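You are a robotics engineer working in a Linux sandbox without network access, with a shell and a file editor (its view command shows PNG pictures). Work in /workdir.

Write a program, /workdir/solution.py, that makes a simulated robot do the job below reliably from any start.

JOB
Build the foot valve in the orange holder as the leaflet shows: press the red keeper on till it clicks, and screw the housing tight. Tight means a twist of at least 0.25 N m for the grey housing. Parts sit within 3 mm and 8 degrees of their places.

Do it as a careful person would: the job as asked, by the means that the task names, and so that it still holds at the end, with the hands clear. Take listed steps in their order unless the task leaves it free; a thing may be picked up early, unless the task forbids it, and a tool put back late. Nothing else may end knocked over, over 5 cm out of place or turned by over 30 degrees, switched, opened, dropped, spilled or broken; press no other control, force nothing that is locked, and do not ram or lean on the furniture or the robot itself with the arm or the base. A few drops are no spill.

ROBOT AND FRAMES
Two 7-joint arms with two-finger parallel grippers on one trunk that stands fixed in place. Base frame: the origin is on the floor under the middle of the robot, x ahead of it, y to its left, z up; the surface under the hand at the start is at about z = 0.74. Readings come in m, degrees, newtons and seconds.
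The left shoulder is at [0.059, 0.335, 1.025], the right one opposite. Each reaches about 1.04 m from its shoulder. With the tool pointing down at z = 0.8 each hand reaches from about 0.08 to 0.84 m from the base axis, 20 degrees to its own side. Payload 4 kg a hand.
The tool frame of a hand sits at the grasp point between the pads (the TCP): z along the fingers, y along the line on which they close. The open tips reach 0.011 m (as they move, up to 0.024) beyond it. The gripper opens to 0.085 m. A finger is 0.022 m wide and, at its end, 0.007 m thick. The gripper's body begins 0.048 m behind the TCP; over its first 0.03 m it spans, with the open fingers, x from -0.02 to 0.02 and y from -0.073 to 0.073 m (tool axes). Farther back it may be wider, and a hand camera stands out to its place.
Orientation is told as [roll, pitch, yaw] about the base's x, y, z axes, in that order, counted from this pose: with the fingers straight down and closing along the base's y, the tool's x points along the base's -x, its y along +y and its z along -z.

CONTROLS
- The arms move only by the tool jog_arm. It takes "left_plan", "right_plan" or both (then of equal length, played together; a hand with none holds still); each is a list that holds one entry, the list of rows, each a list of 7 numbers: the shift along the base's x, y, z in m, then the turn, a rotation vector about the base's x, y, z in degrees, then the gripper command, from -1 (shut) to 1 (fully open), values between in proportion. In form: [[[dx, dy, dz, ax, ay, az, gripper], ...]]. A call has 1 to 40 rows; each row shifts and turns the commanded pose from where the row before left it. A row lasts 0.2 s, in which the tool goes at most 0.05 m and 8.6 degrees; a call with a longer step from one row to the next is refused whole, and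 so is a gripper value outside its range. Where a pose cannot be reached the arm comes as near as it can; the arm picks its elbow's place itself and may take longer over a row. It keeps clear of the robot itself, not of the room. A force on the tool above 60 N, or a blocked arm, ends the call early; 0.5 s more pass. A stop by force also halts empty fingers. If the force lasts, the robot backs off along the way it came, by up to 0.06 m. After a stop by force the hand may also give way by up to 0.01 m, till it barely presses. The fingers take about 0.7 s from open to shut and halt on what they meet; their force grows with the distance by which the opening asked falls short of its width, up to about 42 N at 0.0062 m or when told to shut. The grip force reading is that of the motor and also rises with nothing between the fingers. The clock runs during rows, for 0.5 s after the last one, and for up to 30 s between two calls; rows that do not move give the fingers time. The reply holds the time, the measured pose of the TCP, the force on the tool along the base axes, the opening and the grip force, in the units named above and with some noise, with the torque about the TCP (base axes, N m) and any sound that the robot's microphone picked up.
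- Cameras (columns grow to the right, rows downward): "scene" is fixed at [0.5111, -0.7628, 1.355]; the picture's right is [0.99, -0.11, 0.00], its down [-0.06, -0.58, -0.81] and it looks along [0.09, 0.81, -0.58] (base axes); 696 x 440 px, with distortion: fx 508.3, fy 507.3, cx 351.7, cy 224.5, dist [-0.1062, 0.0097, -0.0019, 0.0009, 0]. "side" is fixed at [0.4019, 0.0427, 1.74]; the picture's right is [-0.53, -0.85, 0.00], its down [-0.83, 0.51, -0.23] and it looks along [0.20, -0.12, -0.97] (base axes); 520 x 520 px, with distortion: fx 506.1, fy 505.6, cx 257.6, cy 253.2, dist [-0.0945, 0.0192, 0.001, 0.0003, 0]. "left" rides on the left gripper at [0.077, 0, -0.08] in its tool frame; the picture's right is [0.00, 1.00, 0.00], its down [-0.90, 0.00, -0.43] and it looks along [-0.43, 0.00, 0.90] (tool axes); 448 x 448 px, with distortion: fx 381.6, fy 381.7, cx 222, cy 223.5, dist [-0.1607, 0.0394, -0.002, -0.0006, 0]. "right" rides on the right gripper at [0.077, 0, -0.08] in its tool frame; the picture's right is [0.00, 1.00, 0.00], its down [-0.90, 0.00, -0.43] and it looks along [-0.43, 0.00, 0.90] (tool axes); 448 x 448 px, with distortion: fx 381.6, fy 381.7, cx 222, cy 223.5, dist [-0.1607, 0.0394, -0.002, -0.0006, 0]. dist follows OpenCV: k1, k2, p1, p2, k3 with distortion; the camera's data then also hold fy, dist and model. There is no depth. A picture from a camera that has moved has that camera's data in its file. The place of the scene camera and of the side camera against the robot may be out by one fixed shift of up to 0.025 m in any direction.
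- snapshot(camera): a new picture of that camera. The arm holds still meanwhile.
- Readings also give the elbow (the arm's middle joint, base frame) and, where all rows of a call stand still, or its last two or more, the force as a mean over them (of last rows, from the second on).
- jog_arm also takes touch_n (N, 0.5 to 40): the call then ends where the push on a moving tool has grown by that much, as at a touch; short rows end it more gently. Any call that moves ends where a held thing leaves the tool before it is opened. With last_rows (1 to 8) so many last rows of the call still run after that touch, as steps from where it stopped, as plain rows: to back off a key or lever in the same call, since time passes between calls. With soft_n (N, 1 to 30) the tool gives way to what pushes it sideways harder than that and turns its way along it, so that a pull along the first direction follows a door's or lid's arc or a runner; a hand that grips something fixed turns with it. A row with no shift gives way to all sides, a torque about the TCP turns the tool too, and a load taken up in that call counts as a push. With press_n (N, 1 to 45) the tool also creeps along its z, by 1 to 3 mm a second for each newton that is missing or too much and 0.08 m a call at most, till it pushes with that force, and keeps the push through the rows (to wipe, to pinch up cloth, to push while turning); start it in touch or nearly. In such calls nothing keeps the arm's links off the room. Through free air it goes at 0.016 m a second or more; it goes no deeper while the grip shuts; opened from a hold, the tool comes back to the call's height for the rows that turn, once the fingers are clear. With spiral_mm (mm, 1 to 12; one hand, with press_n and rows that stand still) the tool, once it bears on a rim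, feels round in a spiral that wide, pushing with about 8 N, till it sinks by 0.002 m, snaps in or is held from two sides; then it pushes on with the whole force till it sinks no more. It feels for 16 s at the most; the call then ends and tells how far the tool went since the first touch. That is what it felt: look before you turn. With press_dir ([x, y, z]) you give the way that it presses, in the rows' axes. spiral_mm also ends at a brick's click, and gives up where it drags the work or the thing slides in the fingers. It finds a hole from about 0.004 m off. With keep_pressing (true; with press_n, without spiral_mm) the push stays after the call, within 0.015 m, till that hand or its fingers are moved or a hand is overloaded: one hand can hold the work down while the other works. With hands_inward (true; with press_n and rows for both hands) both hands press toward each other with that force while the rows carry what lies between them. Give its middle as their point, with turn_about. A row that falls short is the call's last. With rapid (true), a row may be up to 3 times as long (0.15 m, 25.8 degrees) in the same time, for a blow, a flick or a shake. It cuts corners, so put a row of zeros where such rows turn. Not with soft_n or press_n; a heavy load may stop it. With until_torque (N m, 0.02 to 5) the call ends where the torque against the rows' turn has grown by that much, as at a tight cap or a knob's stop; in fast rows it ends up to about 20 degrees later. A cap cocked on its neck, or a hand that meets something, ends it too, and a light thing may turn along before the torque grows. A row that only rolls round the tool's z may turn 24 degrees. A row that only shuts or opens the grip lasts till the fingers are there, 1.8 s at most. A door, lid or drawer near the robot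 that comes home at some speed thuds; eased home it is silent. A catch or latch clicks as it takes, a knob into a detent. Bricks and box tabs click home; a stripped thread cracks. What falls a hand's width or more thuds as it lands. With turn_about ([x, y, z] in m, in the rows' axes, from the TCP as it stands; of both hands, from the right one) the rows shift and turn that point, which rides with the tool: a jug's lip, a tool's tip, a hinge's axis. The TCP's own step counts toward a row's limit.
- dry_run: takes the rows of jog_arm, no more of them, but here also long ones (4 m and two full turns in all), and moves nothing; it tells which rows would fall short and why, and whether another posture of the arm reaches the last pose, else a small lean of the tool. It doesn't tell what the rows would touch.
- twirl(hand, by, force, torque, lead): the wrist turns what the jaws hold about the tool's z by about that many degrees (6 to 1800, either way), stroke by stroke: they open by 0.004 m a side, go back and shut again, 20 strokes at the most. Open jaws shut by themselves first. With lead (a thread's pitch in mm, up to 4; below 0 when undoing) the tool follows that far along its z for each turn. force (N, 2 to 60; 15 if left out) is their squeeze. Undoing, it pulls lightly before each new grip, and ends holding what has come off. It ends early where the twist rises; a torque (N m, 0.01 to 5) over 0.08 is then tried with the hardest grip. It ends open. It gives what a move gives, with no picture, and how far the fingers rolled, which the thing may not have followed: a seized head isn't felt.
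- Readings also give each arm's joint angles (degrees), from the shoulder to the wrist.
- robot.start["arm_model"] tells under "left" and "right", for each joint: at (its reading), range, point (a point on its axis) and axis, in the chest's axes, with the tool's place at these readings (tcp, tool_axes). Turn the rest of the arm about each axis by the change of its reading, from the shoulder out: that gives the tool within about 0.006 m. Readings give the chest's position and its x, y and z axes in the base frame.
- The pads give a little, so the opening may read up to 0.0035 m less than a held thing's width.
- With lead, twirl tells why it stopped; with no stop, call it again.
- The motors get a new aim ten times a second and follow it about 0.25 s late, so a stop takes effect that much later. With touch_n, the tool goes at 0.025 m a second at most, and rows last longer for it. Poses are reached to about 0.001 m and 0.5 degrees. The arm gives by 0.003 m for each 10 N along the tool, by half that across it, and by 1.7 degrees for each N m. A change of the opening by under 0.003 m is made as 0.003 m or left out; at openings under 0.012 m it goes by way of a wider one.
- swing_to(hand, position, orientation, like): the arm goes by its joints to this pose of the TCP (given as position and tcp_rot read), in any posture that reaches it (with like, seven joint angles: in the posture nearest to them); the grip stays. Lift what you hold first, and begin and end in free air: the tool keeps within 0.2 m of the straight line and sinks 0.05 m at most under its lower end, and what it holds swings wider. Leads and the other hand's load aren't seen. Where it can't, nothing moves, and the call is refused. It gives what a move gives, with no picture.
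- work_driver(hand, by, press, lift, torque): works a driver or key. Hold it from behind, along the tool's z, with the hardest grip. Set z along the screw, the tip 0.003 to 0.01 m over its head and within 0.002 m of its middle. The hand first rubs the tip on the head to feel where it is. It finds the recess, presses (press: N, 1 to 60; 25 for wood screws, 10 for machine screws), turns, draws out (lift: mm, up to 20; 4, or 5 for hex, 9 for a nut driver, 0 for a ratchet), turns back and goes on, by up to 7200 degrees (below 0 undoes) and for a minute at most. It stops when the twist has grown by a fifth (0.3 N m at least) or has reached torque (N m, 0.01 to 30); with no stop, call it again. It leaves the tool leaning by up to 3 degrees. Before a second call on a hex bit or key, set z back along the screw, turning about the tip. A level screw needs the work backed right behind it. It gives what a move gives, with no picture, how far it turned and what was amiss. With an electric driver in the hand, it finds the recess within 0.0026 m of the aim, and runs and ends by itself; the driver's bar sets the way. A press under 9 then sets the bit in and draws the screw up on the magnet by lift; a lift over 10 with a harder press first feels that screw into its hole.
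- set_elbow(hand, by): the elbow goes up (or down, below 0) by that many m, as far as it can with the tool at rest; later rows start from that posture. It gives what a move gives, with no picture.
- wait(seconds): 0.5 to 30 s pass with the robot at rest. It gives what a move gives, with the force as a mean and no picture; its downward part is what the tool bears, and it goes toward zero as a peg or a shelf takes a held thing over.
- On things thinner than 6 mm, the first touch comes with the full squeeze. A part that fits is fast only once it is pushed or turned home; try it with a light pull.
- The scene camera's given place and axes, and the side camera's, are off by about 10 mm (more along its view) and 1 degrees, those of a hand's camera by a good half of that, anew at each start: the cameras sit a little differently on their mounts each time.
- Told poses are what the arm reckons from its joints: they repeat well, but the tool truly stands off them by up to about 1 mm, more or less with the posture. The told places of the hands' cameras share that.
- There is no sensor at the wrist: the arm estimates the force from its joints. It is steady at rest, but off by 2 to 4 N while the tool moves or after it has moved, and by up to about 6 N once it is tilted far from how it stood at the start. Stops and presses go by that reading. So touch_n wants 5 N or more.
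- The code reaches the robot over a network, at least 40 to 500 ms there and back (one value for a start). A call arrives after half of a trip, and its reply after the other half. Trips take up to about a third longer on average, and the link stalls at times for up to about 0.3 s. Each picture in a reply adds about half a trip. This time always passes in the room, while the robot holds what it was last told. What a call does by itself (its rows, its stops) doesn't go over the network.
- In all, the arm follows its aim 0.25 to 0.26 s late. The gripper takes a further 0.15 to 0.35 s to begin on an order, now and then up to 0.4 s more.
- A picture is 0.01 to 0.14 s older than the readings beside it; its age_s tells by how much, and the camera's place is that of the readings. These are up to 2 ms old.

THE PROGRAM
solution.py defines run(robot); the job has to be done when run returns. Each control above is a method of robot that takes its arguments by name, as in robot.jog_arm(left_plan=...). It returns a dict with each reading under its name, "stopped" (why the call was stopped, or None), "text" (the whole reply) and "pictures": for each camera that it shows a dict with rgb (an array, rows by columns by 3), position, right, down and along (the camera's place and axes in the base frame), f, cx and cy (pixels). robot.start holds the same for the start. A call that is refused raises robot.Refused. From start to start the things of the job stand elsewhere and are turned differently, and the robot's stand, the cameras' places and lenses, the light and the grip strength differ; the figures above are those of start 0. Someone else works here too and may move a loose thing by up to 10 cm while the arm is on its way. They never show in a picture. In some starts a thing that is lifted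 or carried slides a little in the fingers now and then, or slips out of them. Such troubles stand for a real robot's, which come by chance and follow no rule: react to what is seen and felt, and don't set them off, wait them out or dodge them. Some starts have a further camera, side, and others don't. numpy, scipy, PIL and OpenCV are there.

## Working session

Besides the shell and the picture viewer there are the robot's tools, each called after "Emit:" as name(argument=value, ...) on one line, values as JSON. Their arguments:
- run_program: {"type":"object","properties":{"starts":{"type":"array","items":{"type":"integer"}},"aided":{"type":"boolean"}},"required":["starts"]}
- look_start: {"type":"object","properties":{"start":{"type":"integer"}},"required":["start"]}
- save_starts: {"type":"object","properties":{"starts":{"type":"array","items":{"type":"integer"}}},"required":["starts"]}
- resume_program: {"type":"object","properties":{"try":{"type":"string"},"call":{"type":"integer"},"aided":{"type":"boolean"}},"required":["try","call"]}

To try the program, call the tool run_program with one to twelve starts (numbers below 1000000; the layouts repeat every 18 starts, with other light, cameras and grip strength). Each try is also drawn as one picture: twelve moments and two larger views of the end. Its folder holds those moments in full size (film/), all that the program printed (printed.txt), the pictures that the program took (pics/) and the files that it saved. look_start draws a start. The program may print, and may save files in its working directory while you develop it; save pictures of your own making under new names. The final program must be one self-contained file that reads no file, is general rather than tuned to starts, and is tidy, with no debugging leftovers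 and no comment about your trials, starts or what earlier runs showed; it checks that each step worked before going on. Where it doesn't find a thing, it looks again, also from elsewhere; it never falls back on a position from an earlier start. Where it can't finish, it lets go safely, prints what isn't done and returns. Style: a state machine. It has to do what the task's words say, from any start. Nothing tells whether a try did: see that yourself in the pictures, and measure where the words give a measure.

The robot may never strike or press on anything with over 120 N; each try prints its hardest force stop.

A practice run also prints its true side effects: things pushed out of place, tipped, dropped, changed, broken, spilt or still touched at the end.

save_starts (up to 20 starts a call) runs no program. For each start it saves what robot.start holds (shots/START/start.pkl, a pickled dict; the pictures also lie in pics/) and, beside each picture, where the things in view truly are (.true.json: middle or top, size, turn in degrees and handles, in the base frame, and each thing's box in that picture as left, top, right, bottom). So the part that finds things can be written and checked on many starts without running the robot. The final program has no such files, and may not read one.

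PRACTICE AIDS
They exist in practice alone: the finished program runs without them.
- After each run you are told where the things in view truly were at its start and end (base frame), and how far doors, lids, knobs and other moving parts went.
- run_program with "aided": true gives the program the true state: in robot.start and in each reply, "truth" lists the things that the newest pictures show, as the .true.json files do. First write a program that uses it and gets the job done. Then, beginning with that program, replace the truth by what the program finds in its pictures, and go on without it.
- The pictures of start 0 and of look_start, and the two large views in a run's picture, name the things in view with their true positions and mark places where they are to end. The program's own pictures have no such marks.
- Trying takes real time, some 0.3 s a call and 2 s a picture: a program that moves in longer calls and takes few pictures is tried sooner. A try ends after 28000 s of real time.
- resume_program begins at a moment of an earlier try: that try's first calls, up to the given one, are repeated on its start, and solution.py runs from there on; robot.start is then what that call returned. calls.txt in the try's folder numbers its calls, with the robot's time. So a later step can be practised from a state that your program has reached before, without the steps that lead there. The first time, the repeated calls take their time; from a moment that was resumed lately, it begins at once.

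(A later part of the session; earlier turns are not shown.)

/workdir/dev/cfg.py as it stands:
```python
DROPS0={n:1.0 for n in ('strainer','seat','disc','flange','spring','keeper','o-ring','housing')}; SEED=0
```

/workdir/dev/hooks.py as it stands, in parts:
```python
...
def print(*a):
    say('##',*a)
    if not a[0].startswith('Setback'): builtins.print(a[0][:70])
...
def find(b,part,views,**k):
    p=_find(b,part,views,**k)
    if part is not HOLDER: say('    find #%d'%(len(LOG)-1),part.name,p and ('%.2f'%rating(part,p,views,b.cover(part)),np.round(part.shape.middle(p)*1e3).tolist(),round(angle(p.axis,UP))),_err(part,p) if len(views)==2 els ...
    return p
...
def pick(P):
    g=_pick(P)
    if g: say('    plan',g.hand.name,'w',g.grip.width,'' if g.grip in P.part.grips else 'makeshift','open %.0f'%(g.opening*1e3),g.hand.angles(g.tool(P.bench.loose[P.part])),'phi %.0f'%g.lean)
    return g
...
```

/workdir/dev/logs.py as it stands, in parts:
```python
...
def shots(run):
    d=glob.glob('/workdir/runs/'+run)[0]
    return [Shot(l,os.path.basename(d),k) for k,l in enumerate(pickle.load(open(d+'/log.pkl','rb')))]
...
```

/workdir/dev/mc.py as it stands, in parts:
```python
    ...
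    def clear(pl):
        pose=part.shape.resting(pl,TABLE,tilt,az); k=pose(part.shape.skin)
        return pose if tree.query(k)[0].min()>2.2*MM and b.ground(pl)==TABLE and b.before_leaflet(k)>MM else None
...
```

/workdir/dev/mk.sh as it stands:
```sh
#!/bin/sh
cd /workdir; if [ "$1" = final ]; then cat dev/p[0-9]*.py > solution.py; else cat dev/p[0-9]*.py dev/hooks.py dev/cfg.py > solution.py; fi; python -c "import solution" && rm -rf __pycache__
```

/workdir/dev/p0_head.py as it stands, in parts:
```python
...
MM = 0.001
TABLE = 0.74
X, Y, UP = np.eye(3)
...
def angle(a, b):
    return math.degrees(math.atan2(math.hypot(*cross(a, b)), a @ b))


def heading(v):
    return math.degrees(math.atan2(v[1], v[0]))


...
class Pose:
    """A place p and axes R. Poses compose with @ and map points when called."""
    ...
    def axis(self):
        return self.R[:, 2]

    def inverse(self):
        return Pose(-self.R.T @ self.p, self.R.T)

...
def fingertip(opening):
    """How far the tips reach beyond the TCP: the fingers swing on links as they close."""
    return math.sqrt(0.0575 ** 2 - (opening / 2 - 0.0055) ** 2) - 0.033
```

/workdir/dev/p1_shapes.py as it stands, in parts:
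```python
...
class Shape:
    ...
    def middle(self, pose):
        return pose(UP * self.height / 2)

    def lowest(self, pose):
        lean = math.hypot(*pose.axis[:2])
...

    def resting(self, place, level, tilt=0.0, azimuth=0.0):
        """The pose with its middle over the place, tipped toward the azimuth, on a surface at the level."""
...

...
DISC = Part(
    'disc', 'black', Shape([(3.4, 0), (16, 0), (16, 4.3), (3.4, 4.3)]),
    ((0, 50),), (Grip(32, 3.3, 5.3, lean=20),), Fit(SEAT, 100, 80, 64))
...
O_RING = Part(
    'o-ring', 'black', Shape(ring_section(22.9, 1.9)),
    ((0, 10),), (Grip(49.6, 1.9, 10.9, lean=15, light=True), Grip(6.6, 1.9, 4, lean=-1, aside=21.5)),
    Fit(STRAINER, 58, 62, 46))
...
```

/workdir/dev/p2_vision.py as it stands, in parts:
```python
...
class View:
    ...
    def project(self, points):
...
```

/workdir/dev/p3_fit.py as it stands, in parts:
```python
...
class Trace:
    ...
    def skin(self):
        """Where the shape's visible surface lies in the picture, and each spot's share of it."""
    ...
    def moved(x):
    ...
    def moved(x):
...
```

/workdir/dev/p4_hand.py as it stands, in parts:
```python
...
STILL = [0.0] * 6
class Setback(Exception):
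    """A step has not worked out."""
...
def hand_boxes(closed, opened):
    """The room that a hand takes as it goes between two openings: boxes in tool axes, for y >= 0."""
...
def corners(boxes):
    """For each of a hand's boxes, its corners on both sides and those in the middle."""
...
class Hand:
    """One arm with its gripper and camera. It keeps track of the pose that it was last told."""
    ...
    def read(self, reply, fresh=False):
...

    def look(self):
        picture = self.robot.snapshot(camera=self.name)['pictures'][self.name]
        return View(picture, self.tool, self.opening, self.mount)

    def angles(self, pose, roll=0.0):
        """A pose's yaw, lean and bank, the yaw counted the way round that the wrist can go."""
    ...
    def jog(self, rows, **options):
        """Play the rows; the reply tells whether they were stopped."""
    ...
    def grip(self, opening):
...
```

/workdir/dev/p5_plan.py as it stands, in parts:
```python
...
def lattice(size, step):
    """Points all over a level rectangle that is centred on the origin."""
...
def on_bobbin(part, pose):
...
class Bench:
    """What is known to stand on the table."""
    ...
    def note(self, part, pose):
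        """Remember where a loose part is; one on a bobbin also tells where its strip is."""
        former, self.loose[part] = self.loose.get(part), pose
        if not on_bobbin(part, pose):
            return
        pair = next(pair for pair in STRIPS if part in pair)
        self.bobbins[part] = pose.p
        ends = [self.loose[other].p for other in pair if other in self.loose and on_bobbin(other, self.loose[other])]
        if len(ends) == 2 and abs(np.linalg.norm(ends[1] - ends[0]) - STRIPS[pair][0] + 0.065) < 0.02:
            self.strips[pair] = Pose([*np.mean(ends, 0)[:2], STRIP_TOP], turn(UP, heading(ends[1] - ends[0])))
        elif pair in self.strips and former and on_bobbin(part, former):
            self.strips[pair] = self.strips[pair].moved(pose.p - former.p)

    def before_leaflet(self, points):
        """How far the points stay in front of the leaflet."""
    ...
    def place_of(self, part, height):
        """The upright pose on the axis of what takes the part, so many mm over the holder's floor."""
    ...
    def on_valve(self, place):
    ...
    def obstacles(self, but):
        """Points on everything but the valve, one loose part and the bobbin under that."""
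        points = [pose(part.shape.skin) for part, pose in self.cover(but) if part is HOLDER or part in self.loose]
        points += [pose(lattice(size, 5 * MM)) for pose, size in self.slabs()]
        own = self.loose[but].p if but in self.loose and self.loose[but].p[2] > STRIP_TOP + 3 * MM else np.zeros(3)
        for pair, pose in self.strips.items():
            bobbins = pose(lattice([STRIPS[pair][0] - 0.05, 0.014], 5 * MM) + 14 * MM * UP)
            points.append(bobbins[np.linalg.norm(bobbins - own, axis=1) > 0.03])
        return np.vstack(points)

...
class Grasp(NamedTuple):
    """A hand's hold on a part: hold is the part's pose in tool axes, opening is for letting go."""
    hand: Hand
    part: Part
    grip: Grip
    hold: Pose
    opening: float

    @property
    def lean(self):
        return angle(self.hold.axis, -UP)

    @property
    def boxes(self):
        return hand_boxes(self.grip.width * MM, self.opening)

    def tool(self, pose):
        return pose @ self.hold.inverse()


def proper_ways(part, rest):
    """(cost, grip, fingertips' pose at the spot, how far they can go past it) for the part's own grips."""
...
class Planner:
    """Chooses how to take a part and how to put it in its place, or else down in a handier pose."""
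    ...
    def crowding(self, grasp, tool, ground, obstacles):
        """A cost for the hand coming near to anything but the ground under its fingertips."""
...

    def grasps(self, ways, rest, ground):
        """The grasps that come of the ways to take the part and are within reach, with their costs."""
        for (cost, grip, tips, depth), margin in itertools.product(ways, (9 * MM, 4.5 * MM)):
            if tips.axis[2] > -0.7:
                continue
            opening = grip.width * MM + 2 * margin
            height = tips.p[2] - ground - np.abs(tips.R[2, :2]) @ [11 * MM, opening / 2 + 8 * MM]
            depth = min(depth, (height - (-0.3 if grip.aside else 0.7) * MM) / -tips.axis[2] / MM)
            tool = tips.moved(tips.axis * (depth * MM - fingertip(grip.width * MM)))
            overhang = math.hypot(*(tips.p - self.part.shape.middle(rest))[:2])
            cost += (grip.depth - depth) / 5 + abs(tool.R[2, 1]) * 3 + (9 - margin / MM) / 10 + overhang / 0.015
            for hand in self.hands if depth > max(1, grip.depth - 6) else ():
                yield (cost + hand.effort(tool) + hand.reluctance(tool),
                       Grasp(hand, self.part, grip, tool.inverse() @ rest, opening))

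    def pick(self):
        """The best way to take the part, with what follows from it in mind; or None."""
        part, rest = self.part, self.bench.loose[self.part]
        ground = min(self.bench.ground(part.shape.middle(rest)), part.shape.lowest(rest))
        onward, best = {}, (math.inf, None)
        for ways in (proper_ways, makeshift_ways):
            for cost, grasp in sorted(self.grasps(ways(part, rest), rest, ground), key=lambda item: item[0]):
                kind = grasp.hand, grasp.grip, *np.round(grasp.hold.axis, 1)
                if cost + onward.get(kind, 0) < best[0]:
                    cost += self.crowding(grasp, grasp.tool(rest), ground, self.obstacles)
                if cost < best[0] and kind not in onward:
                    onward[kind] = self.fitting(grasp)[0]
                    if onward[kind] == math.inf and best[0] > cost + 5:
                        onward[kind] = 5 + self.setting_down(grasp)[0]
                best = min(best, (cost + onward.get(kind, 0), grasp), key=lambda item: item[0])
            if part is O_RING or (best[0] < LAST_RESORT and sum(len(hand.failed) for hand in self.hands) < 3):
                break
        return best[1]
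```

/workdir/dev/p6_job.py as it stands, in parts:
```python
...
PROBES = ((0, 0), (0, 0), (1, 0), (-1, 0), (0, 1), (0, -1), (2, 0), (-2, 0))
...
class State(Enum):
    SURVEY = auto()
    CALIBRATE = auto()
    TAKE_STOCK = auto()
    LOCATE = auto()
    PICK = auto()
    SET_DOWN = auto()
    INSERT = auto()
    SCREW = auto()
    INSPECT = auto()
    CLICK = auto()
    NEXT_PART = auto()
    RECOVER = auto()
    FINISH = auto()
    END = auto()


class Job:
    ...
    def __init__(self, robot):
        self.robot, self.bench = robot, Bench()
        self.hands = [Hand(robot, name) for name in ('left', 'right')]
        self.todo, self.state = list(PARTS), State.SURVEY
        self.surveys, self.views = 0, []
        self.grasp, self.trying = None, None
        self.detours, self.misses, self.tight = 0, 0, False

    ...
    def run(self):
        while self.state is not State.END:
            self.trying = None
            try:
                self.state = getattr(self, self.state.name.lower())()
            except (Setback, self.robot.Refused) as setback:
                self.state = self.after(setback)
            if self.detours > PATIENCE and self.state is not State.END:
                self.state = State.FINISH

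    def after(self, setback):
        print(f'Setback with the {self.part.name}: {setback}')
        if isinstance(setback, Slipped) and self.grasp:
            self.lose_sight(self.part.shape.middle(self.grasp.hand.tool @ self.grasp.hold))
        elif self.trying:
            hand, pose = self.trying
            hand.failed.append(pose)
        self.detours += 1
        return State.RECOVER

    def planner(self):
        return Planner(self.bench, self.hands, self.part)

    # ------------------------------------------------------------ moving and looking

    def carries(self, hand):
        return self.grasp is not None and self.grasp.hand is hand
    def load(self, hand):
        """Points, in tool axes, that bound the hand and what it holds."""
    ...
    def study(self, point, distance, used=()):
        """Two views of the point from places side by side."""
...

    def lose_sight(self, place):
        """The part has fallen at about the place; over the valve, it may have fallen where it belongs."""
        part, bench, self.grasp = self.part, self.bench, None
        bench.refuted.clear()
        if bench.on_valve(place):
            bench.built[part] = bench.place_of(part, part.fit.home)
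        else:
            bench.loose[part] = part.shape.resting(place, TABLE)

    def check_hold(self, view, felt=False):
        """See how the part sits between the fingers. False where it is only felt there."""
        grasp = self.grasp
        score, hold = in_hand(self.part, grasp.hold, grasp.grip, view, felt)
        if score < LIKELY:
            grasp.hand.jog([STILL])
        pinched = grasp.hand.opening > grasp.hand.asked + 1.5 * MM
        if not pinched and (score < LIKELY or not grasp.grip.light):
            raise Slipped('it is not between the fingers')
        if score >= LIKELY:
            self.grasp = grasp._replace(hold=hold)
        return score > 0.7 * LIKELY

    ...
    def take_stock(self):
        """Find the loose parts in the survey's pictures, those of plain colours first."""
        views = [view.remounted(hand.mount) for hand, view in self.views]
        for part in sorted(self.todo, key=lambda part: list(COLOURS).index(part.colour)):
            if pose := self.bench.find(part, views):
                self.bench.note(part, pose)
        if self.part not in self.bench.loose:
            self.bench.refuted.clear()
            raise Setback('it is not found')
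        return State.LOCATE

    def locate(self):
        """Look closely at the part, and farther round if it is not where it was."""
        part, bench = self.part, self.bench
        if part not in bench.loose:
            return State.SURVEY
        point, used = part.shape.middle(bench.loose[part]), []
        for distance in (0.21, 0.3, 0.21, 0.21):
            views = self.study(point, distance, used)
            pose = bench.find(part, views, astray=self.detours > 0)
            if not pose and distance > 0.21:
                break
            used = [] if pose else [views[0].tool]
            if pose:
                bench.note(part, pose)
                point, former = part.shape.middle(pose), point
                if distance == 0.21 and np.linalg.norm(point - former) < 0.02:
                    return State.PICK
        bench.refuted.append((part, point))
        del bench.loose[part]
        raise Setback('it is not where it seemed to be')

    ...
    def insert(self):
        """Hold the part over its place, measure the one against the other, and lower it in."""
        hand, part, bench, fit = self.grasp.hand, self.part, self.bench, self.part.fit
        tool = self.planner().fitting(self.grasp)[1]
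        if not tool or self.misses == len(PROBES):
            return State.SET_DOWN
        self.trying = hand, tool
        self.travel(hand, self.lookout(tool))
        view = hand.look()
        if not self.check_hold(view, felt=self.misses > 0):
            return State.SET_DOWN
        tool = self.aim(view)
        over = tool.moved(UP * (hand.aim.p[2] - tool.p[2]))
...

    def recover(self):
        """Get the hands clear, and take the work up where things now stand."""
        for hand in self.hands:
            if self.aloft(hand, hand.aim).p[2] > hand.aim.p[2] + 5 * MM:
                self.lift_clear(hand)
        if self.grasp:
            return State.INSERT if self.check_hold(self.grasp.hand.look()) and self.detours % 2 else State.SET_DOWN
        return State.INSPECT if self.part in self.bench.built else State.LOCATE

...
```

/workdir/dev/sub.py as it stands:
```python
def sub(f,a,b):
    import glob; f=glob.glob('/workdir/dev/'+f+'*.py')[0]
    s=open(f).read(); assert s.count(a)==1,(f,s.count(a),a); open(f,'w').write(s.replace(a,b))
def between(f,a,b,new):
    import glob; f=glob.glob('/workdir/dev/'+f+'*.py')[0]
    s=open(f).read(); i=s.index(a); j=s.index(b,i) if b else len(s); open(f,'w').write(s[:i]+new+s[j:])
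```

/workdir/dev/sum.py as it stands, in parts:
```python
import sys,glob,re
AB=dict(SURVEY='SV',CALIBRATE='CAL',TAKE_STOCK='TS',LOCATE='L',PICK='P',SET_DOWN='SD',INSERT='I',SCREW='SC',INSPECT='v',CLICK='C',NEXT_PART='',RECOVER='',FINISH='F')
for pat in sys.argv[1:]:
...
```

View /tmp/a.png

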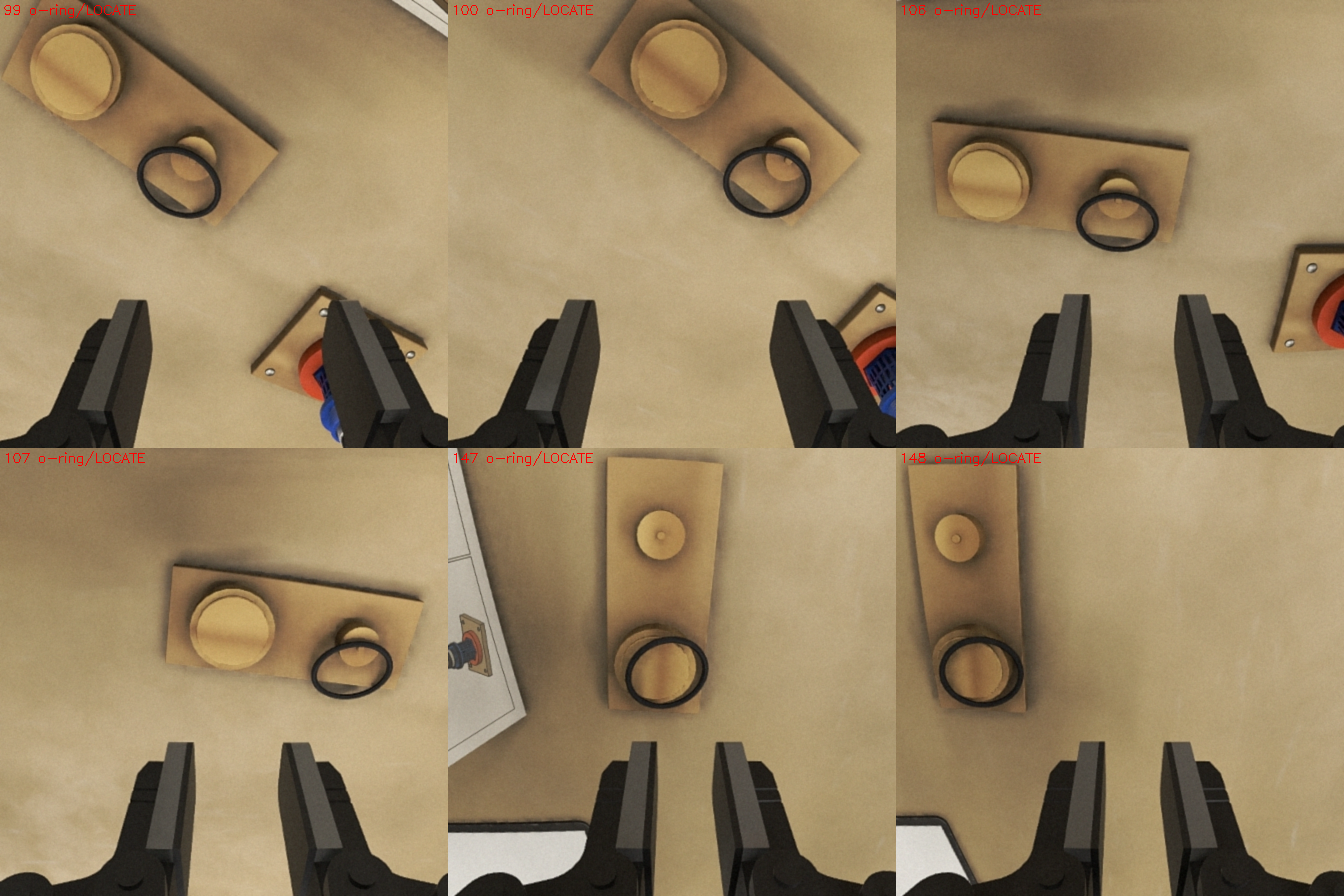

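```bash
cd /workdir && cat > /tmp/e.py <<'E'
exec(open('dev/sub.py').read())
between('p5',"        own = self.loose[but].p if but","        return np.vstack(points)","""        for part, place in self.bobbins.items():
            if part is not but or not on_bobbin(part, self.loose.get(part, Pose(np.zeros(3)))):
                top = lattice([0.05, 0.05], 2.5 * MM)
                points.append(place + top[np.linalg.norm(top, axis=1) < part.shape.radius - 3 * MM])
""")
sub('p5',"""            self.strips[pair] = self.strips[pair].moved(pose.p - former.p)
""","""            self.strips[pair] = self.strips[pair].moved(pose.p - former.p)
            self.bobbins.update({other: self.bobbins[other] + pose.p - former.p for other in pair if other is not part})
""")
sub('p6',"    NEXT_PART = auto()\n","    NEXT_PART = auto()\n    LOSE = auto()\n")
sub('p6',"except (Setback, self.robot.Refused) as setback:\n                self.state = self.after(setback)","except self.setbacks as setback:\n                self.state = self.after(setback)")
sub('p6',"            except (Setback, self.robot.Refused) as setback:\n                print(f'Setback while","            except self.setbacks as setback:\n                print(f'Setback while")
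sub('p6',"        self.robot, self.bench = robot, Bench()\n","        self.bench = Bench()\n        self.setbacks = (Setback, robot.Refused, ValueError, ArithmeticError, cv2.error)\n")
between('p6',"        if isinstance(setback, Slipped) and self.grasp:","    def planner","""        self.detours += 1
        if isinstance(setback, Slipped) and self.grasp:
            return State.LOSE
        if self.trying:
            hand, pose = self.trying
            hand.failed.append(pose)
        return State.RECOVER

""")
between('p6',"    def lose_sight(self, place):","    def check_hold","")
sub('p6',"""        pinched = grasp.hand.opening > grasp.hand.asked + 1.5 * MM
        if not pinched and""","""        if not grasp.hand.pinches and""")
sub('p4',"""    def look(self):
""","""    @property
    def pinches(self):
        return self.opening > self.asked + 1.5 * MM

    def look(self):
""")
sub('p6',"""    def recover(self):
""",'''    def lose(self):
        """After a slip, open the fingers and note where the part will be. It may have fallen into its place."""
        grasp, part, bench = self.grasp, self.part, self.bench
        grasp.hand.jog([STILL] * 2)
        if not grasp.hand.pinches:
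            self.grasp, bench.refuted = None, []
            place = part.shape.middle(grasp.hand.tool @ grasp.hold)
            if bench.on_valve(place):
                bench.built[part] = bench.place_of(part, part.fit.home)
            else:
                bench.loose[part] = part.shape.resting(place, TABLE)
            grasp.hand.grip(grasp.opening)
        return State.RECOVER

    def recover(self):
''')
sub('p6',"self.misses == len(PROBES):","self.misses >= (3 if part.keyed else len(PROBES)):")
between('p6',"        point, used = part.shape.middle(bench.loose[part]), []","        bench.refuted.append((part, point))","""        point, used = part.shape.middle(bench.loose[part]), []
        for _ in range(4):
            views = self.study(point, 0.3 if used else 0.21, used)
            if pose := bench.find(part, views, astray=self.detours > 0):
                bench.note(part, pose)
                point, former = part.shape.middle(pose), point
                if not used and np.linalg.norm(point - former) < 0.02:
                    return State.PICK
            elif used:
                break
            used = [] if pose else [views[0].tool]
""")
sub('p6',"""            self.bench.refuted.clear()
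            raise Setback('it is not found')""","""            self.bench.refuted.clear()
            self.detours += 2
            raise Setback('it is not found')""")
E
python /tmp/e.py && sed -i "s/RECOVER=''/RECOVER='',LOSE=''/" dev/sum.py && dev/mk.sh && cat > /tmp/t.py <<'E'
exec(open('/workdir/dev/logs.py').read())
class R: 
    start=pickle.load(open(sorted(glob.glob('/workdir/shots/*/start.pkl'))[0],'rb'))
S=shots('029_start12')
for k in (105,108,148,149):
    s=S[k]; b=s.bench(); hands=[Hand(R,n) for n in ('left','right')]
    if O_RING not in b.loose: continue
    g=Planner(b,hands,O_RING).pick()
    print(k,s.tag,angle(b.loose[O_RING].axis,UP),g and (g.hand.name,g.grip.width,g.opening,g.hand.angles(g.tool(b.loose[O_RING])),g.lean))
E
python /tmp/t.py; cat dev/mc.py
```

```text
105 o-ring/PICK 21.39340872696027 ('left', 6.6, 0.024600000000000004, array([171.06,  -1.39,   0.  ]), 20.000000000000004)
108 o-ring/PICK 19.791295813630875 ('left', 6.6, 0.024600000000000004, array([172.72,   0.21,  -0.  ]), 20.000000000000004)
148 o-ring/LOCATE 0.26089689380374587 ('left', 49.6, 0.06760000000000001, array([89.62,  0.12, -0.23]), 4.504895052526398e-15)
149 o-ring/PICK 14.815957732023685 ('left', 49.6, 0.058600000000000006, array([197.43,  -0.59,  10.42]), 10.0)
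exec(open("dev/chain.py").read().rsplit("\nif __name__",1)[0])
from scipy.spatial import cKDTree
def case(seed,names=None):
    rng=np.random.default_rng(seed); s=int(rng.integers(18)); b,hs=bench_of(s)
    pool=[p for p in PARTS if not names or p.name in names]; part=pool[seed%len(pool)]
    for p in PARTS[:PARTS.index(part)]: b.built[p]=b.place_of(p,p.fit.home); del b.loose[p]
    start=part.shape.middle(b.loose[part]); del b.loose[part]
    origin=start+rng.random()*(b.built[HOLDER].p-start)
    P=np.vstack([at(o.shape.skin) for o,at in b.cover()]+[pose(lattice(size,4*MM)) for pose,size in b.slabs()])
    P=np.vstack([P,P*[1,1,0]+[0,0,TABLE+.002]]); tree=cKDTree(P)
    tilt=part.rests[rng.integers(len(part.rests))][0]; az=rng.random()*360
    def clear(pl):
        pose=part.shape.resting(pl,TABLE,tilt,az); k=pose(part.shape.skin)
        return pose if tree.query(k)[0].min()>2.2*MM and b.ground(pl)==TABLE and b.before_leaflet(k)>MM else None
    for _ in range(200):
        d=turn(UP,rng.random()*360)@X; pl=origin+d*rng.random()*0.08
        if clear(pl): break
    else: return None
    d=turn(UP,rng.random()*360)@X; far=rng.exponential(0.1); touch=False
    for k in range(int(far/MM)):
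        if not clear(pl+d*MM): touch=True; break
        if not(0.36<pl[0] and abs(pl[1])<0.5): break
        pl=pl+d*MM
    b.loose[part]=clear(pl)
    return s,b,hs,part,tilt,pl,touch
if __name__=='__main__':
  names=sys.argv[3].split(',') if len(sys.argv)>3 else None; n=bad=0
  for seed in range(int(sys.argv[1]),int(sys.argv[2])):
    c=case(seed,names)
    if not c: continue
    s,b,hs,part,tilt,pl,touch=c; t0=time.time(); ok,out=chain(b,hs,part,4); n+=1; bad+=not ok
    if not ok or len(out)>2: print(seed,'OK' if ok else 'FAIL','lay',s,part.name,tilt,(pl[:2]*1e3).astype(int),'touch' if touch else '',', '.join(out)[:150],flush=True)
  print(bad,'of',n)
```

```bash
cd /workdir && cat > /tmp/t.py <<'E'
exec(open('/workdir/dev/logs.py').read())
class R: 
    start=pickle.load(open(sorted(glob.glob('/workdir/shots/*/start.pkl'))[0],'rb'))
S=shots('029_start12')
ims=[]
for k in (105,108):
    s=S[k]; b=s.bench(); hands=[Hand(R,n) for n in ('left','right')]
    P=Planner(b,hands,O_RING); g=P.pick(); rest=b.loose[O_RING]; tool=g.tool(rest); st=b.strips[(DISC,O_RING)]
    print('strip',st.p*1e3,heading(st.R[:,0]),{p.name:st.inverse()(v)*1e3 for p,v in b.bobbins.items() if p in(DISC,O_RING)})
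    print('ring',st.inverse()(O_RING.shape.middle(rest))*1e3,O_RING.shape.lowest(rest),'tips',st.inverse()(tool(np.array([[0,y,fingertip(.0066)] for y in(-.012,.012)])))*1e3)
    v=S[k-1].view; im=np.ascontiguousarray(v.rgb[...,::-1]); im=cv2.resize(im,None,fx=2,fy=2)
    for q in v.project(P.around): cv2.circle(im,(int(q[0]*2),int(q[1]*2)),1,(0,255,0),-1)
    for q in v.project(tool(corners(hand_boxes(g.opening,g.opening))[0])): cv2.circle(im,(int(q[0]*2),int(q[1]*2)),2,(0,0,255),-1)
    ims.append(im)
    ground=min(b.ground(O_RING.shape.middle(rest)),O_RING.shape.lowest(rest))
    G=sorted(P.grasps(proper_ways(O_RING,rest),rest,ground),key=lambda i:i[0])
    print([(round(c,1),x.grip.width,round(P.crowding(x,x.tool(rest),ground,P.obstacles),1)) for c,x in G if x.grip.light and c<9][:20])
cv2.imwrite('/tmp/a.png',np.hstack(ims))
E
python /tmp/t.py
```

```text
strip [658.3  263.73 748.  ] 82.84065524020174 {'disc': array([-37.76,  -0.02,  11.  ]), 'o-ring': array([37.7,  0. , 11. ])}
ring [-39.74  18.27   6.67] 0.7444425317784269 tips [[-49.    26.     4.07]
 [-72.99  26.74   4.07]]
[(np.float64(0.7), 49.6, inf), (np.float64(0.9), 49.6, inf), (np.float64(0.9), 49.6, inf), (np.float64(1.1), 49.6, inf), (np.float64(1.1), 49.6, inf), (np.float64(1.2), 49.6, inf), (np.float64(1.3), 49.6, inf), (np.float64(1.3), 49.6, inf), (np.float64(1.3), 49.6, inf), (np.float64(1.4), 49.6, inf), (np.float64(1.5), 49.6, inf), (np.float64(1.5), 49.6, inf), (np.float64(1.5), 49.6, inf), (np.float64(1.6), 49.6, inf), (np.float64(1.6), 49.6, inf), (np.float64(1.6), 49.6, inf), (np.float64(1.6), 49.6, inf), (np.float64(1.7), 49.6, inf), (np.float64(1.7), 49.6, inf), (np.float64(1.7), 49.6, inf)]
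strip [658.3  263.73 748.  ] 82.84065524020174 {'disc': array([-37.76,  -0.02,  11.  ]), 'o-ring': array([37.7,  0. , 11. ])}
ring [-39.17  17.52   6.03] 0.7444039580267138 tips [[-48.66  25.05   3.64]
 [-72.66  25.1    3.64]]
[(np.float64(0.8), 49.6, inf), (np.float64(0.9), 49.6, inf), (np.float64(1.1), 49.6, inf), (np.float64(1.1), 49.6, inf), (np.float64(1.2), 49.6, inf), (np.float64(1.3), 49.6, inf), (np.float64(1.3), 49.6, inf), (np.float64(1.4), 49.6, inf), (np.float64(1.5), 49.6, inf), (np.float64(1.5), 49.6, inf), (np.float64(1.6), 49.6, inf), (np.float64(1.6), 49.6, inf), (np.float64(1.6), 49.6, inf), (np.float64(1.6), 49.6, inf), (np.float64(1.6), 49.6, inf), (np.float64(1.7), 49.6, inf), (np.float64(1.7), 49.6, inf), (np.float64(1.8), 49.6, inf), (np.float64(1.8), 49.6, inf), (np.float64(1.8), 49.6, inf)]
```

View /tmp/a.png

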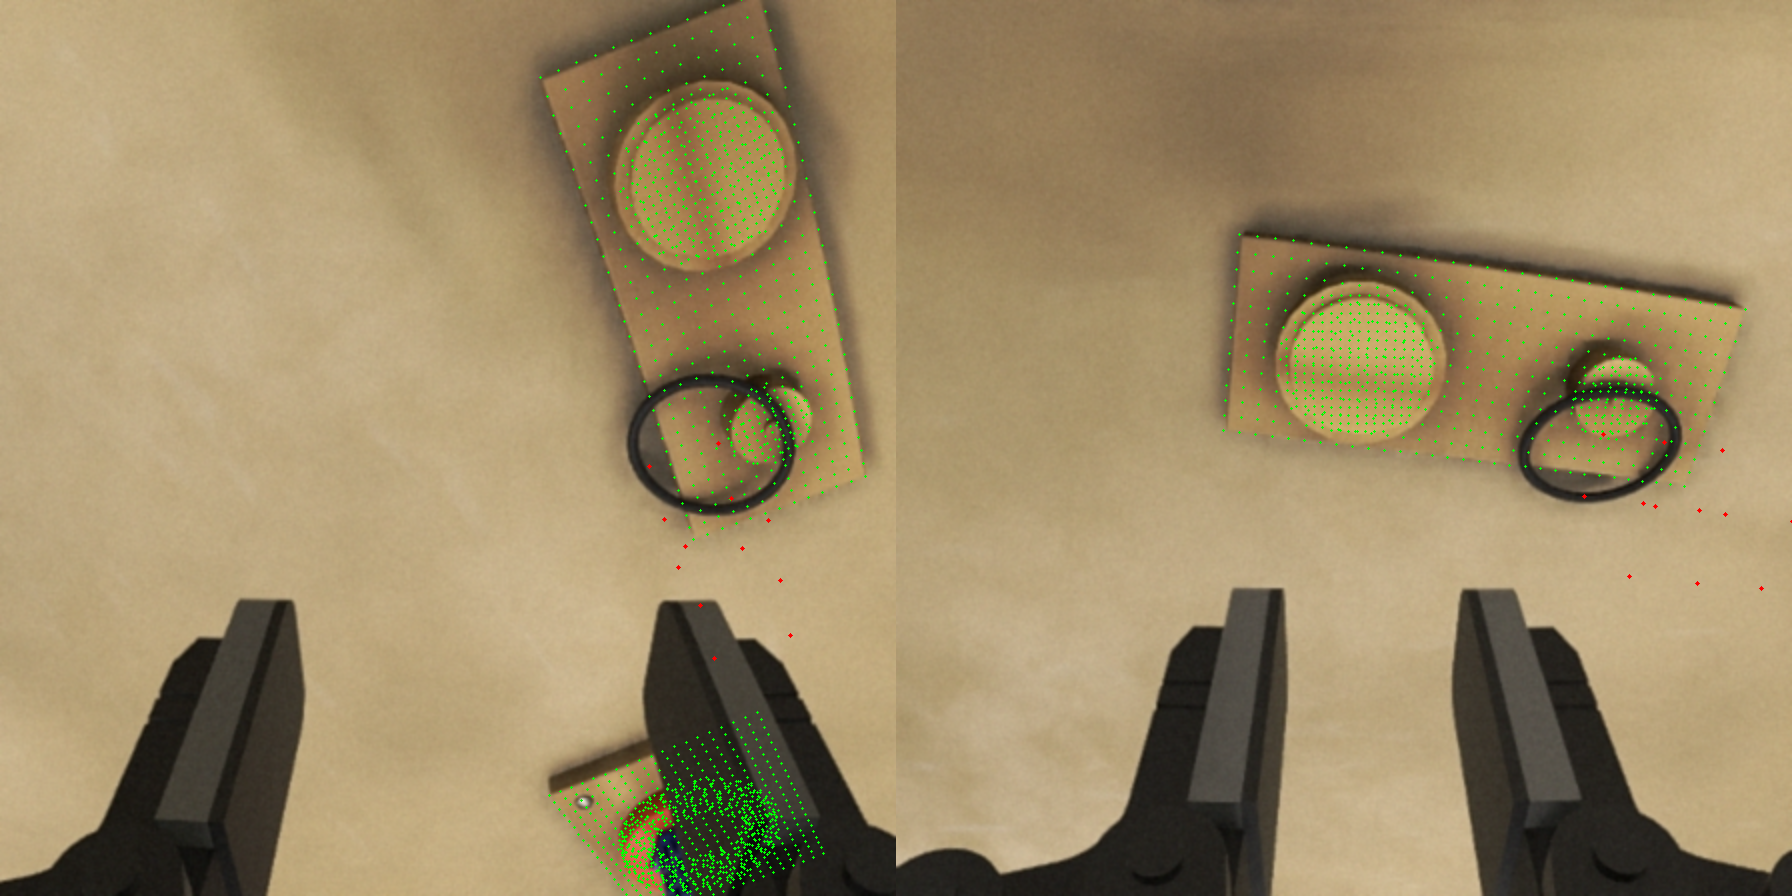

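```bash
cd /workdir && cat > /tmp/e.py <<'E'
exec(open('dev/sub.py').read())
sub('p5',"< part.shape.radius - 3 * MM])","< part.shape.radius - 2 * MM])")
between('p5',"    def grasps(self, ways, rest, ground):","            if tips.axis[2] > -0.7:",'''    def grasps(self, ways, rest):
        """(cost, grasp, ground that the fingers stay over) for the ways to take the part that are within reach."""
        levels = {self.bench.ground(point) for point in rest(self.part.shape.skin[::20])}
        lowest = min(*levels, self.part.shape.lowest(rest))
        grounds = [lowest] + [level for level in levels if level > lowest + 3 * MM]
        for (cost, grip, tips, depth), margin, ground in itertools.product(ways, (9 * MM, 4.5 * MM), grounds):
''')
sub('p5',"Grasp(hand, self.part, grip, tool.inverse() @ rest, opening))","Grasp(hand, self.part, grip, tool.inverse() @ rest, opening), ground)")
sub('p5',"        ground = min(self.bench.ground(part.shape.middle(rest)), part.shape.lowest(rest))\n","")
sub('p5',"for cost, grasp in sorted(self.grasps(ways(part, rest), rest, ground), key","for cost, grasp, ground in sorted(self.grasps(ways(part, rest), rest), key")
E
python /tmp/e.py; cat > /tmp/t.py <<'E'
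exec(open('/workdir/dev/logs.py').read())
class R: 
    start=pickle.load(open(sorted(glob.glob('/workdir/shots/*/start.pkl'))[0],'rb'))
S=shots('029_start12')
for k in (105,108,148,149):
    s=S[k]; b=s.bench(); hands=[Hand(R,n) for n in ('left','right')]
    if O_RING not in b.loose: continue
    g=Planner(b,hands,O_RING).pick()
    print(k,s.tag,angle(b.loose[O_RING].axis,UP),g and (g.hand.name,g.grip.width,g.opening,g.hand.angles(g.tool(b.loose[O_RING])),g.lean))
E
python /tmp/t.py; echo "DROPS0={}; SEED=0" > dev/cfg.py; dev/mk.sh; time python dev/mc.py 0 40
```

```text
105 o-ring/PICK 21.39340872696027 ('left', 49.6, 0.06760000000000001, array([171.06,  -6.39,   0.  ]), 14.999999999999998)
108 o-ring/PICK 19.791295813630875 ('left', 49.6, 0.06760000000000001, array([172.72,  -4.79,  -0.  ]), 14.999999999999998)
148 o-ring/LOCATE 0.26089689380374587 ('left', 49.6, 0.06760000000000001, array([44.62,  0.25, -0.08]), 4.513378082854938e-15)
149 o-ring/PICK 14.815957732023685 ('left', 49.6, 0.058600000000000006, array([197.43,  -0.59,  10.42]), 10.0)
2 FAIL lay 15 disc 0 [789 116] touch NO PLAN
15 OK lay 16 housing 180 [551  37] touch r52 -45>35 t100+0 (4s), r52 35>-55 t0+0 (6s), l38 0>0 fit (2s)
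19 OK lay 10 flange 135 [610 -28]  l28 0>0 t135+0 (3s), r28 -40>35 t60+0 (3s), l14 0>0 fit (1s)
23 OK lay 0 housing 180 [632 -77]  r52 35>-55 t90+0 (3s), r52 35>-55 t0+0 (6s), l38 0>0 fit (2s)
27 OK lay 0 flange 180 [720  77]  l28 -10>0 t170+0 (4s), r28 -40>35 t60+0 (4s), l14 0>0 fit (1s)
31 OK lay 9 housing 180 [ 501 -315]  r52 35>-55 t90+0 (2s), r52 35>-55 t0+0 (6s), l38 0>0 fit (2s)
34 FAIL lay 1 disc 0 [582 -70] touch NO PLAN
2 of 40
real	2m47.389s
user	2m43.553s
sys	0m3.741s
```

Emit:
run_program(starts=[200,201,202,203,204,205,206,207,208], aided=true)

```text
start 200: the simulator could not run this start; take another

start 201: the program ran to its end; ended at 801 s after 361 calls; force stops 0; side effects: none; picture: runs/030_start201/film.png
truly, at the start (base frame, m): blue strainer middle [0.586, 0.196, 0.769], turned -28.0 degrees; stemmed seat middle [0.503, -0.214, 0.764], turned 127.0 degrees; rubber disc middle [0.694, 0.212, 0.761], turned -93.0 degrees; brass flange middle [0.65, -0.085, 0.764], turned -127.0 degrees; steel spring middle [0.615, -0.278, 0.747], turned 53.0 degrees; black o-ring middle [0.698, 0.287, 0.761], turned -93.0 degrees; red keeper middle [0.584, -0.173, 0.764], turned -127.0 degrees; grey housing middle [0.441, -0.075, 0.766], turned -173.0 degrees; short bobbin strip middle [0.696, 0.249, 0.751], turned -93.0 degrees; long bobbin strip middle [0.617, -0.129, 0.751], turned -127.0 degrees
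truly, at the end (base frame, m): blue strainer middle [0.568, 0.05, 0.779], turned -30.0 degrees; stemmed seat middle [0.567, 0.049, 0.826], turned 120.0 degrees; rubber disc middle [0.567, 0.05, 0.816], turned -93.0 degrees; brass flange middle [0.567, 0.05, 0.824], turned -126.0 degrees; steel spring middle [0.567, 0.049, 0.836], turned 60.0 degrees; black o-ring middle [0.568, 0.049, 0.798], turned -95.0 degrees; red keeper middle [0.567, 0.049, 0.85], turned -131.0 degrees; grey housing middle [0.568, 0.05, 0.842], turned 56.0 degrees
The foot valve is built: the keeper has clicked and the housing is tig

start 202: the program ran to its end; ended at 983 s after 413 calls; force stops 0; side effects: none; picture: runs/030_start202/film.png
truly, at the start (base frame, m): blue strainer middle [0.732, -0.026, 0.769], turned -24.0 degrees; stemmed seat middle [0.573, -0.444, 0.764], turned -112.0 degrees; rubber disc middle [0.646, 0.075, 0.761], turned -80.0 degrees; brass flange middle [0.673, -0.202, 0.764], turned -96.0 degrees; steel spring middle [0.568, 0.091, 0.747], turned 66.0 degrees; black o-ring middle [0.633, 0.149, 0.761], turned -80.0 degrees; red keeper middle [0.662, -0.312, 0.764], turned -96.0 degrees; grey housing middle [0.398, -0.164, 0.766], turned 64.0 degrees; long bobbin strip middle [0.667, -0.257, 0.751], turned -96.0 degrees; short bobbin strip middle [0.64, 0.112, 0.751], turned -80.0 degrees
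truly, at the end (base frame, m): blue strainer middle [0.618, -0.05, 0.779], turned -29.0 degrees; stemmed seat middle [0.617, -0.05, 0.826], turned -119.0 degrees; rubber disc middle [0.618, -0.05, 0.816], turned 24.0 degrees; brass flange middle [0.618, -0.05, 0.824], turned -92.0 degrees; steel spring middle [0.617, -0.05, 0.836], turned 71.0 degrees; black o-ring middle [0.618, -0.049, 0.798], turned -80.0 degrees; red keeper middle [0.617, -0.05, 0.85], turned -93.0 degrees; grey housing middle [0.618, -0.05, 0.842], turned -158.0 degrees
The foot valve is built: the keeper has clicked and the housing is tig

start 203: the simulator could not run this start; take another

start 204: the simulator could not run this start; take another

start 205: the program ran to its end; ended at 825 s after 366 calls; force stops 0; side effects: none; picture: runs/030_start205/film.png
truly, at the start (base frame, m): blue strainer middle [0.595, 0.093, 0.769], turned 93.0 degrees; stemmed seat middle [0.635, -0.422, 0.764], turned 99.0 degrees; rubber disc middle [0.579, 0.186, 0.761], turned -113.0 degrees; brass flange middle [0.595, -0.139, 0.764], turned -68.0 degrees; steel spring middle [0.539, -0.324, 0.747], turned -146.0 degrees; black o-ring middle [0.608, 0.255, 0.761], turned -113.0 degrees; red keeper middle [0.636, -0.241, 0.764], turned -68.0 degrees; grey housing middle [0.479, -0.171, 0.766], turned -71.0 degrees; short bobbin strip middle [0.594, 0.22, 0.751], turned -113.0 degrees; long bobbin strip middle [0.615, -0.19, 0.751], turned -68.0 degrees; foot valve leaflet middle [0.846, 0.132, 0.873], turned -82.0 degrees
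truly, at the end (base frame, m): blue strainer middle [0.518, 0.0, 0.779], turned 89.0 degrees; stemmed seat middle [0.518, 0.001, 0.826], turned 120.0 degrees; rubber disc middle [0.518, 0.0, 0.816], turned -97.0 degrees; brass flange middle [0.518, 0.0, 0.824], turned -49.0 degrees; steel spring middle [0.519, 0.001, 0.836], turned -120.0 degrees; black o-ring middle [0.518, 0.001, 0.798], turned -121.0 degrees; red keeper middle [0.518, 0.001, 0.85], turned -33.0 degrees; grey housing middle [0.518, 0.0, 0.842], turned 172.0 degrees; short bobbin strip middle [0.594, 0.22, 0.751], turned -113.0 degrees
The foot valve is built: the keeper has clicked and the housing is tig

start 206: the program ran to its end; ended at 874 s after 424 calls; force stops 0; side effects: none; picture: runs/030_start206/film.png
truly, at the start (base frame, m): blue strainer middle [0.576, 0.031, 0.769], turned 48.0 degrees; stemmed seat middle [0.578, 0.368, 0.764], turned 45.0 degrees; rubber disc middle [0.676, 0.31, 0.761], turned -101.0 degrees; brass flange middle [0.703, 0.047, 0.764], turned -93.0 degrees; steel spring middle [0.652, -0.051, 0.746], turned 88.0 degrees; black o-ring middle [0.69, 0.384, 0.761], turned -101.0 degrees; red keeper middle [0.698, -0.062, 0.764], turned -93.0 degrees; grey housing middle [0.457, 0.082, 0.766], turned 152.0 degrees; long bobbin strip middle [0.7, -0.008, 0.751], turned -93.0 degrees
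truly, at the end (base frame, m): blue strainer middle [0.618, 0.15, 0.779], turned 29.0 degrees; stemmed seat middle [0.618, 0.15, 0.826], turned 46.0 degrees; rubber disc middle [0.619, 0.149, 0.816], turned -99.0 degrees; brass flange middle [0.619, 0.149, 0.824], turned -92.0 degrees; steel spring middle [0.619, 0.149, 0.836], turned -135.0 degrees; black o-ring middle [0.618, 0.15, 0.798], turned -99.0 degrees; red keeper middle [0.618, 0.15, 0.85], turned -91.0 degrees; grey housing middle [0.618, 0.15, 0.842], turned 62.0 degrees; short bobbin strip middle [0.683, 0.347, 0.751], turned -101.0 degrees
The foot valve is built: the keeper has clicked and the housing is tig

start 207: the program ran to its end; ended at 900 s after 414 calls; force stops 0; side effects: none; picture: runs/030_start207/film.png
truly, at the start (base frame, m): blue strainer middle [0.779, -0.118, 0.769], turned -58.0 degrees; stemmed seat middle [0.742, 0.099, 0.764], turned -23.0 degrees; rubber disc middle [0.686, 0.181, 0.761], turned -92.0 degrees; brass flange middle [0.685, -0.051, 0.764], turned -93.0 degrees; steel spring middle [0.624, -0.134, 0.747], turned 41.0 degrees; black o-ring middle [0.689, 0.256, 0.761], turned -92.0 degrees; red keeper middle [0.68, -0.161, 0.764], turned -93.0 degrees; grey housing middle [0.544, -0.353, 0.766], turned -85.0 degrees; short bobbin strip middle [0.688, 0.218, 0.751], turned -92.0 degrees; long bobbin strip middle [0.682, -0.106, 0.751], turned -93.0 degrees
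truly, at the end (base frame, m): blue strainer middle [0.618, 0.05, 0.779], turned -29.0 degrees; stemmed seat middle [0.618, 0.049, 0.826], turned -30.0 degrees; rubber disc middle [0.619, 0.049, 0.816], turned -115.0 degrees; brass flange middle [0.618, 0.049, 0.824], turned -119.0 degrees; steel spring middle [0.619, 0.049, 0.836], turned 4.0 degrees; black o-ring middle [0.617, 0.05, 0.798], turned -86.0 degrees; red keeper middle [0.618, 0.049, 0.85], turned -158.0 degrees; grey housing middle [0.618, 0.05, 0.842], turned 141.0 degrees
The foot valve is built: the keeper has clicked and the housing is tig

start 208: the program ran to its end; ended at 1100 s after 512 calls; force stops 0; side effects: none; picture: runs/030_start208/film.png
truly, at the start (base frame, m): blue strainer middle [0.583, 0.335, 0.769], turned -24.0 degrees; stemmed seat middle [0.593, 0.159, 0.764], turned 34.0 degrees; rubber disc middle [0.714, 0.125, 0.761], turned -81.0 degrees; brass flange middle [0.75, -0.101, 0.764], turned -114.0 degrees; steel spring middle [0.751, -0.001, 0.747], turned -30.0 degrees; black o-ring middle [0.702, 0.199, 0.761], turned -81.0 degrees; red keeper middle [0.706, -0.202, 0.764], turned -114.0 degrees; grey housing middle [0.539, -0.112, 0.766], turned -178.0 degrees; long bobbin strip middle [0.728, -0.152, 0.751], turned -114.0 degrees; short bobbin strip middle [0.708, 0.162, 0.751], turned -81.0 degrees
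truly, at the end (base frame, m): blue strainer middle [0.618, 0.051, 0.779], turned -30.0 degrees; stemmed seat middle [0.617, 0.051, 0.826], turned 179.0 degrees; rubber disc middle [0.618, 0.051, 0.816], turned -86.0 degrees; brass flange middle [0.618, 0.051, 0.824], turned -119.0 degrees; black o-ring middle [0.618, 0.051, 0.798], turned -87.0 degrees; red keeper middle [0.617, 0.051, 0.85], turned -110.0 degrees; grey housing middle [0.618, 0.051, 0.842], turned 52.0 degrees
The foot valve is built: the keeper has clicked and the housing is tig
```

```bash
cd /workdir; ls runs | grep ^030; python dev/sum.py '030*'; ls runs/030_start200 2>/dev/null; grep -h "spring" runs/030_start208/trace.txt | cut -c1-200
```

```text
030_start200
030_start201
030_start202
030_start203
030_start204
030_start205
030_start206
030_start207
030_start208
030_start200 t 115 | stra: SV CAL TS
030_start201 t 794 | hous: L [e2 t90/90] P (l52.2 35/0 φ55) I SD L P (l38 0/0 φ0) I SC v
030_start202 t 974 | stra: SV CAL TS L P (r40.6 -10/0 φ10) <is not where was> L P (l40.6 -15/0 φ15) I v | seat: L P (r6 0/0 φ0) I <slipped from fingers> L P (r6 0/0 φ0) I v | hous: L [e2 t90/90] P (l52.2 35/0 φ55) I SD L P (r38 0/0 φ0) I SC v
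030_start203 t 106 | stra: SV CAL TS
030_start204 t 104 | stra: SV CAL TS
030_start205 t 816 | hous: L [e1 t90/90] P (r52.2 35/0 φ55) I SD L P (r38 0/0 φ0) I SC v
030_start206 t 868 | stra: SV CAL TS L [e3 t0/0] P (l40.6 0/0 φ0) I v | disc: L P (l32 0/0 φ0) I I v | spri: L [e1 t90/90] P (l12 5/0 φ85) I v | keep: L P (l17.8 -10/0 φ10) I I I I v C | hous: L [e1 t90/90] P (r52.2 35/0 φ55) I SD <slipped from fingers> L [e2 t90/90] [e1 t90/90] P (l52.2 35/-15 φ55) I SD L P (l38 0/0 φ0) I SC v
030_start207 t 891 | stra: SV CAL TS L P (r40.6 -10/0 φ10) I I I I SD L P (l40.6 0/0 φ0) I v | keep: L P (r17.8 0/0 φ0) I I v C | hous: L [e2 t90/90] P (r52.2 35/0 φ55) I SD L P (l38 0/0 φ0) I SC v
030_start208 t 1092 | seat: L P (l6 0/0 φ0) I <slipped from fingers> L none none <is not where seemed to be> L SV TS L [e1 t111/112] P (l6 26/0 φ85) I <slipped from fingers> L [e2 t108/112] [e2 t111/112] P (l6 26/0 φ85) <fingers met something on way to it> L [e1 t114/112] P (l6 -44/0 φ70) I SD L P (l6 0/0 φ0) I v | hous: L [e1 t90/90] P (l52.2 35/0 φ55) I SD L P (l38 0/0 φ0) I SC v
pics
printed.txt
solution.py
trace.txt
    find #17 spring ('1.16', [751.0, -0.0, 747.0], 0) 
    find #40 spring ('1.09', [751.0, -1.0, 747.0], 0) 
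spring/LOCATE call 326 t 613 cpu 165
    find #80 spring ('1.15', [751.0, -2.0, 747.0], 0) err [ 0.1 -0.7  0.3] tilt 0/0
spring/PICK call 332 t 620 cpu 166
spring/INSERT call 342 t 639 cpu 166
spring/INSPECT call 351 t 658 cpu 167
    refine #85 spring 0.91 moved [-1.5 -0.5  0.5] at [-0.5 -0.5 79.5] tilt 0.4 err [-1.5  0.1  0.8] tilt 0/0
spring/NEXT_PART call 357 t 663 cpu 167
```

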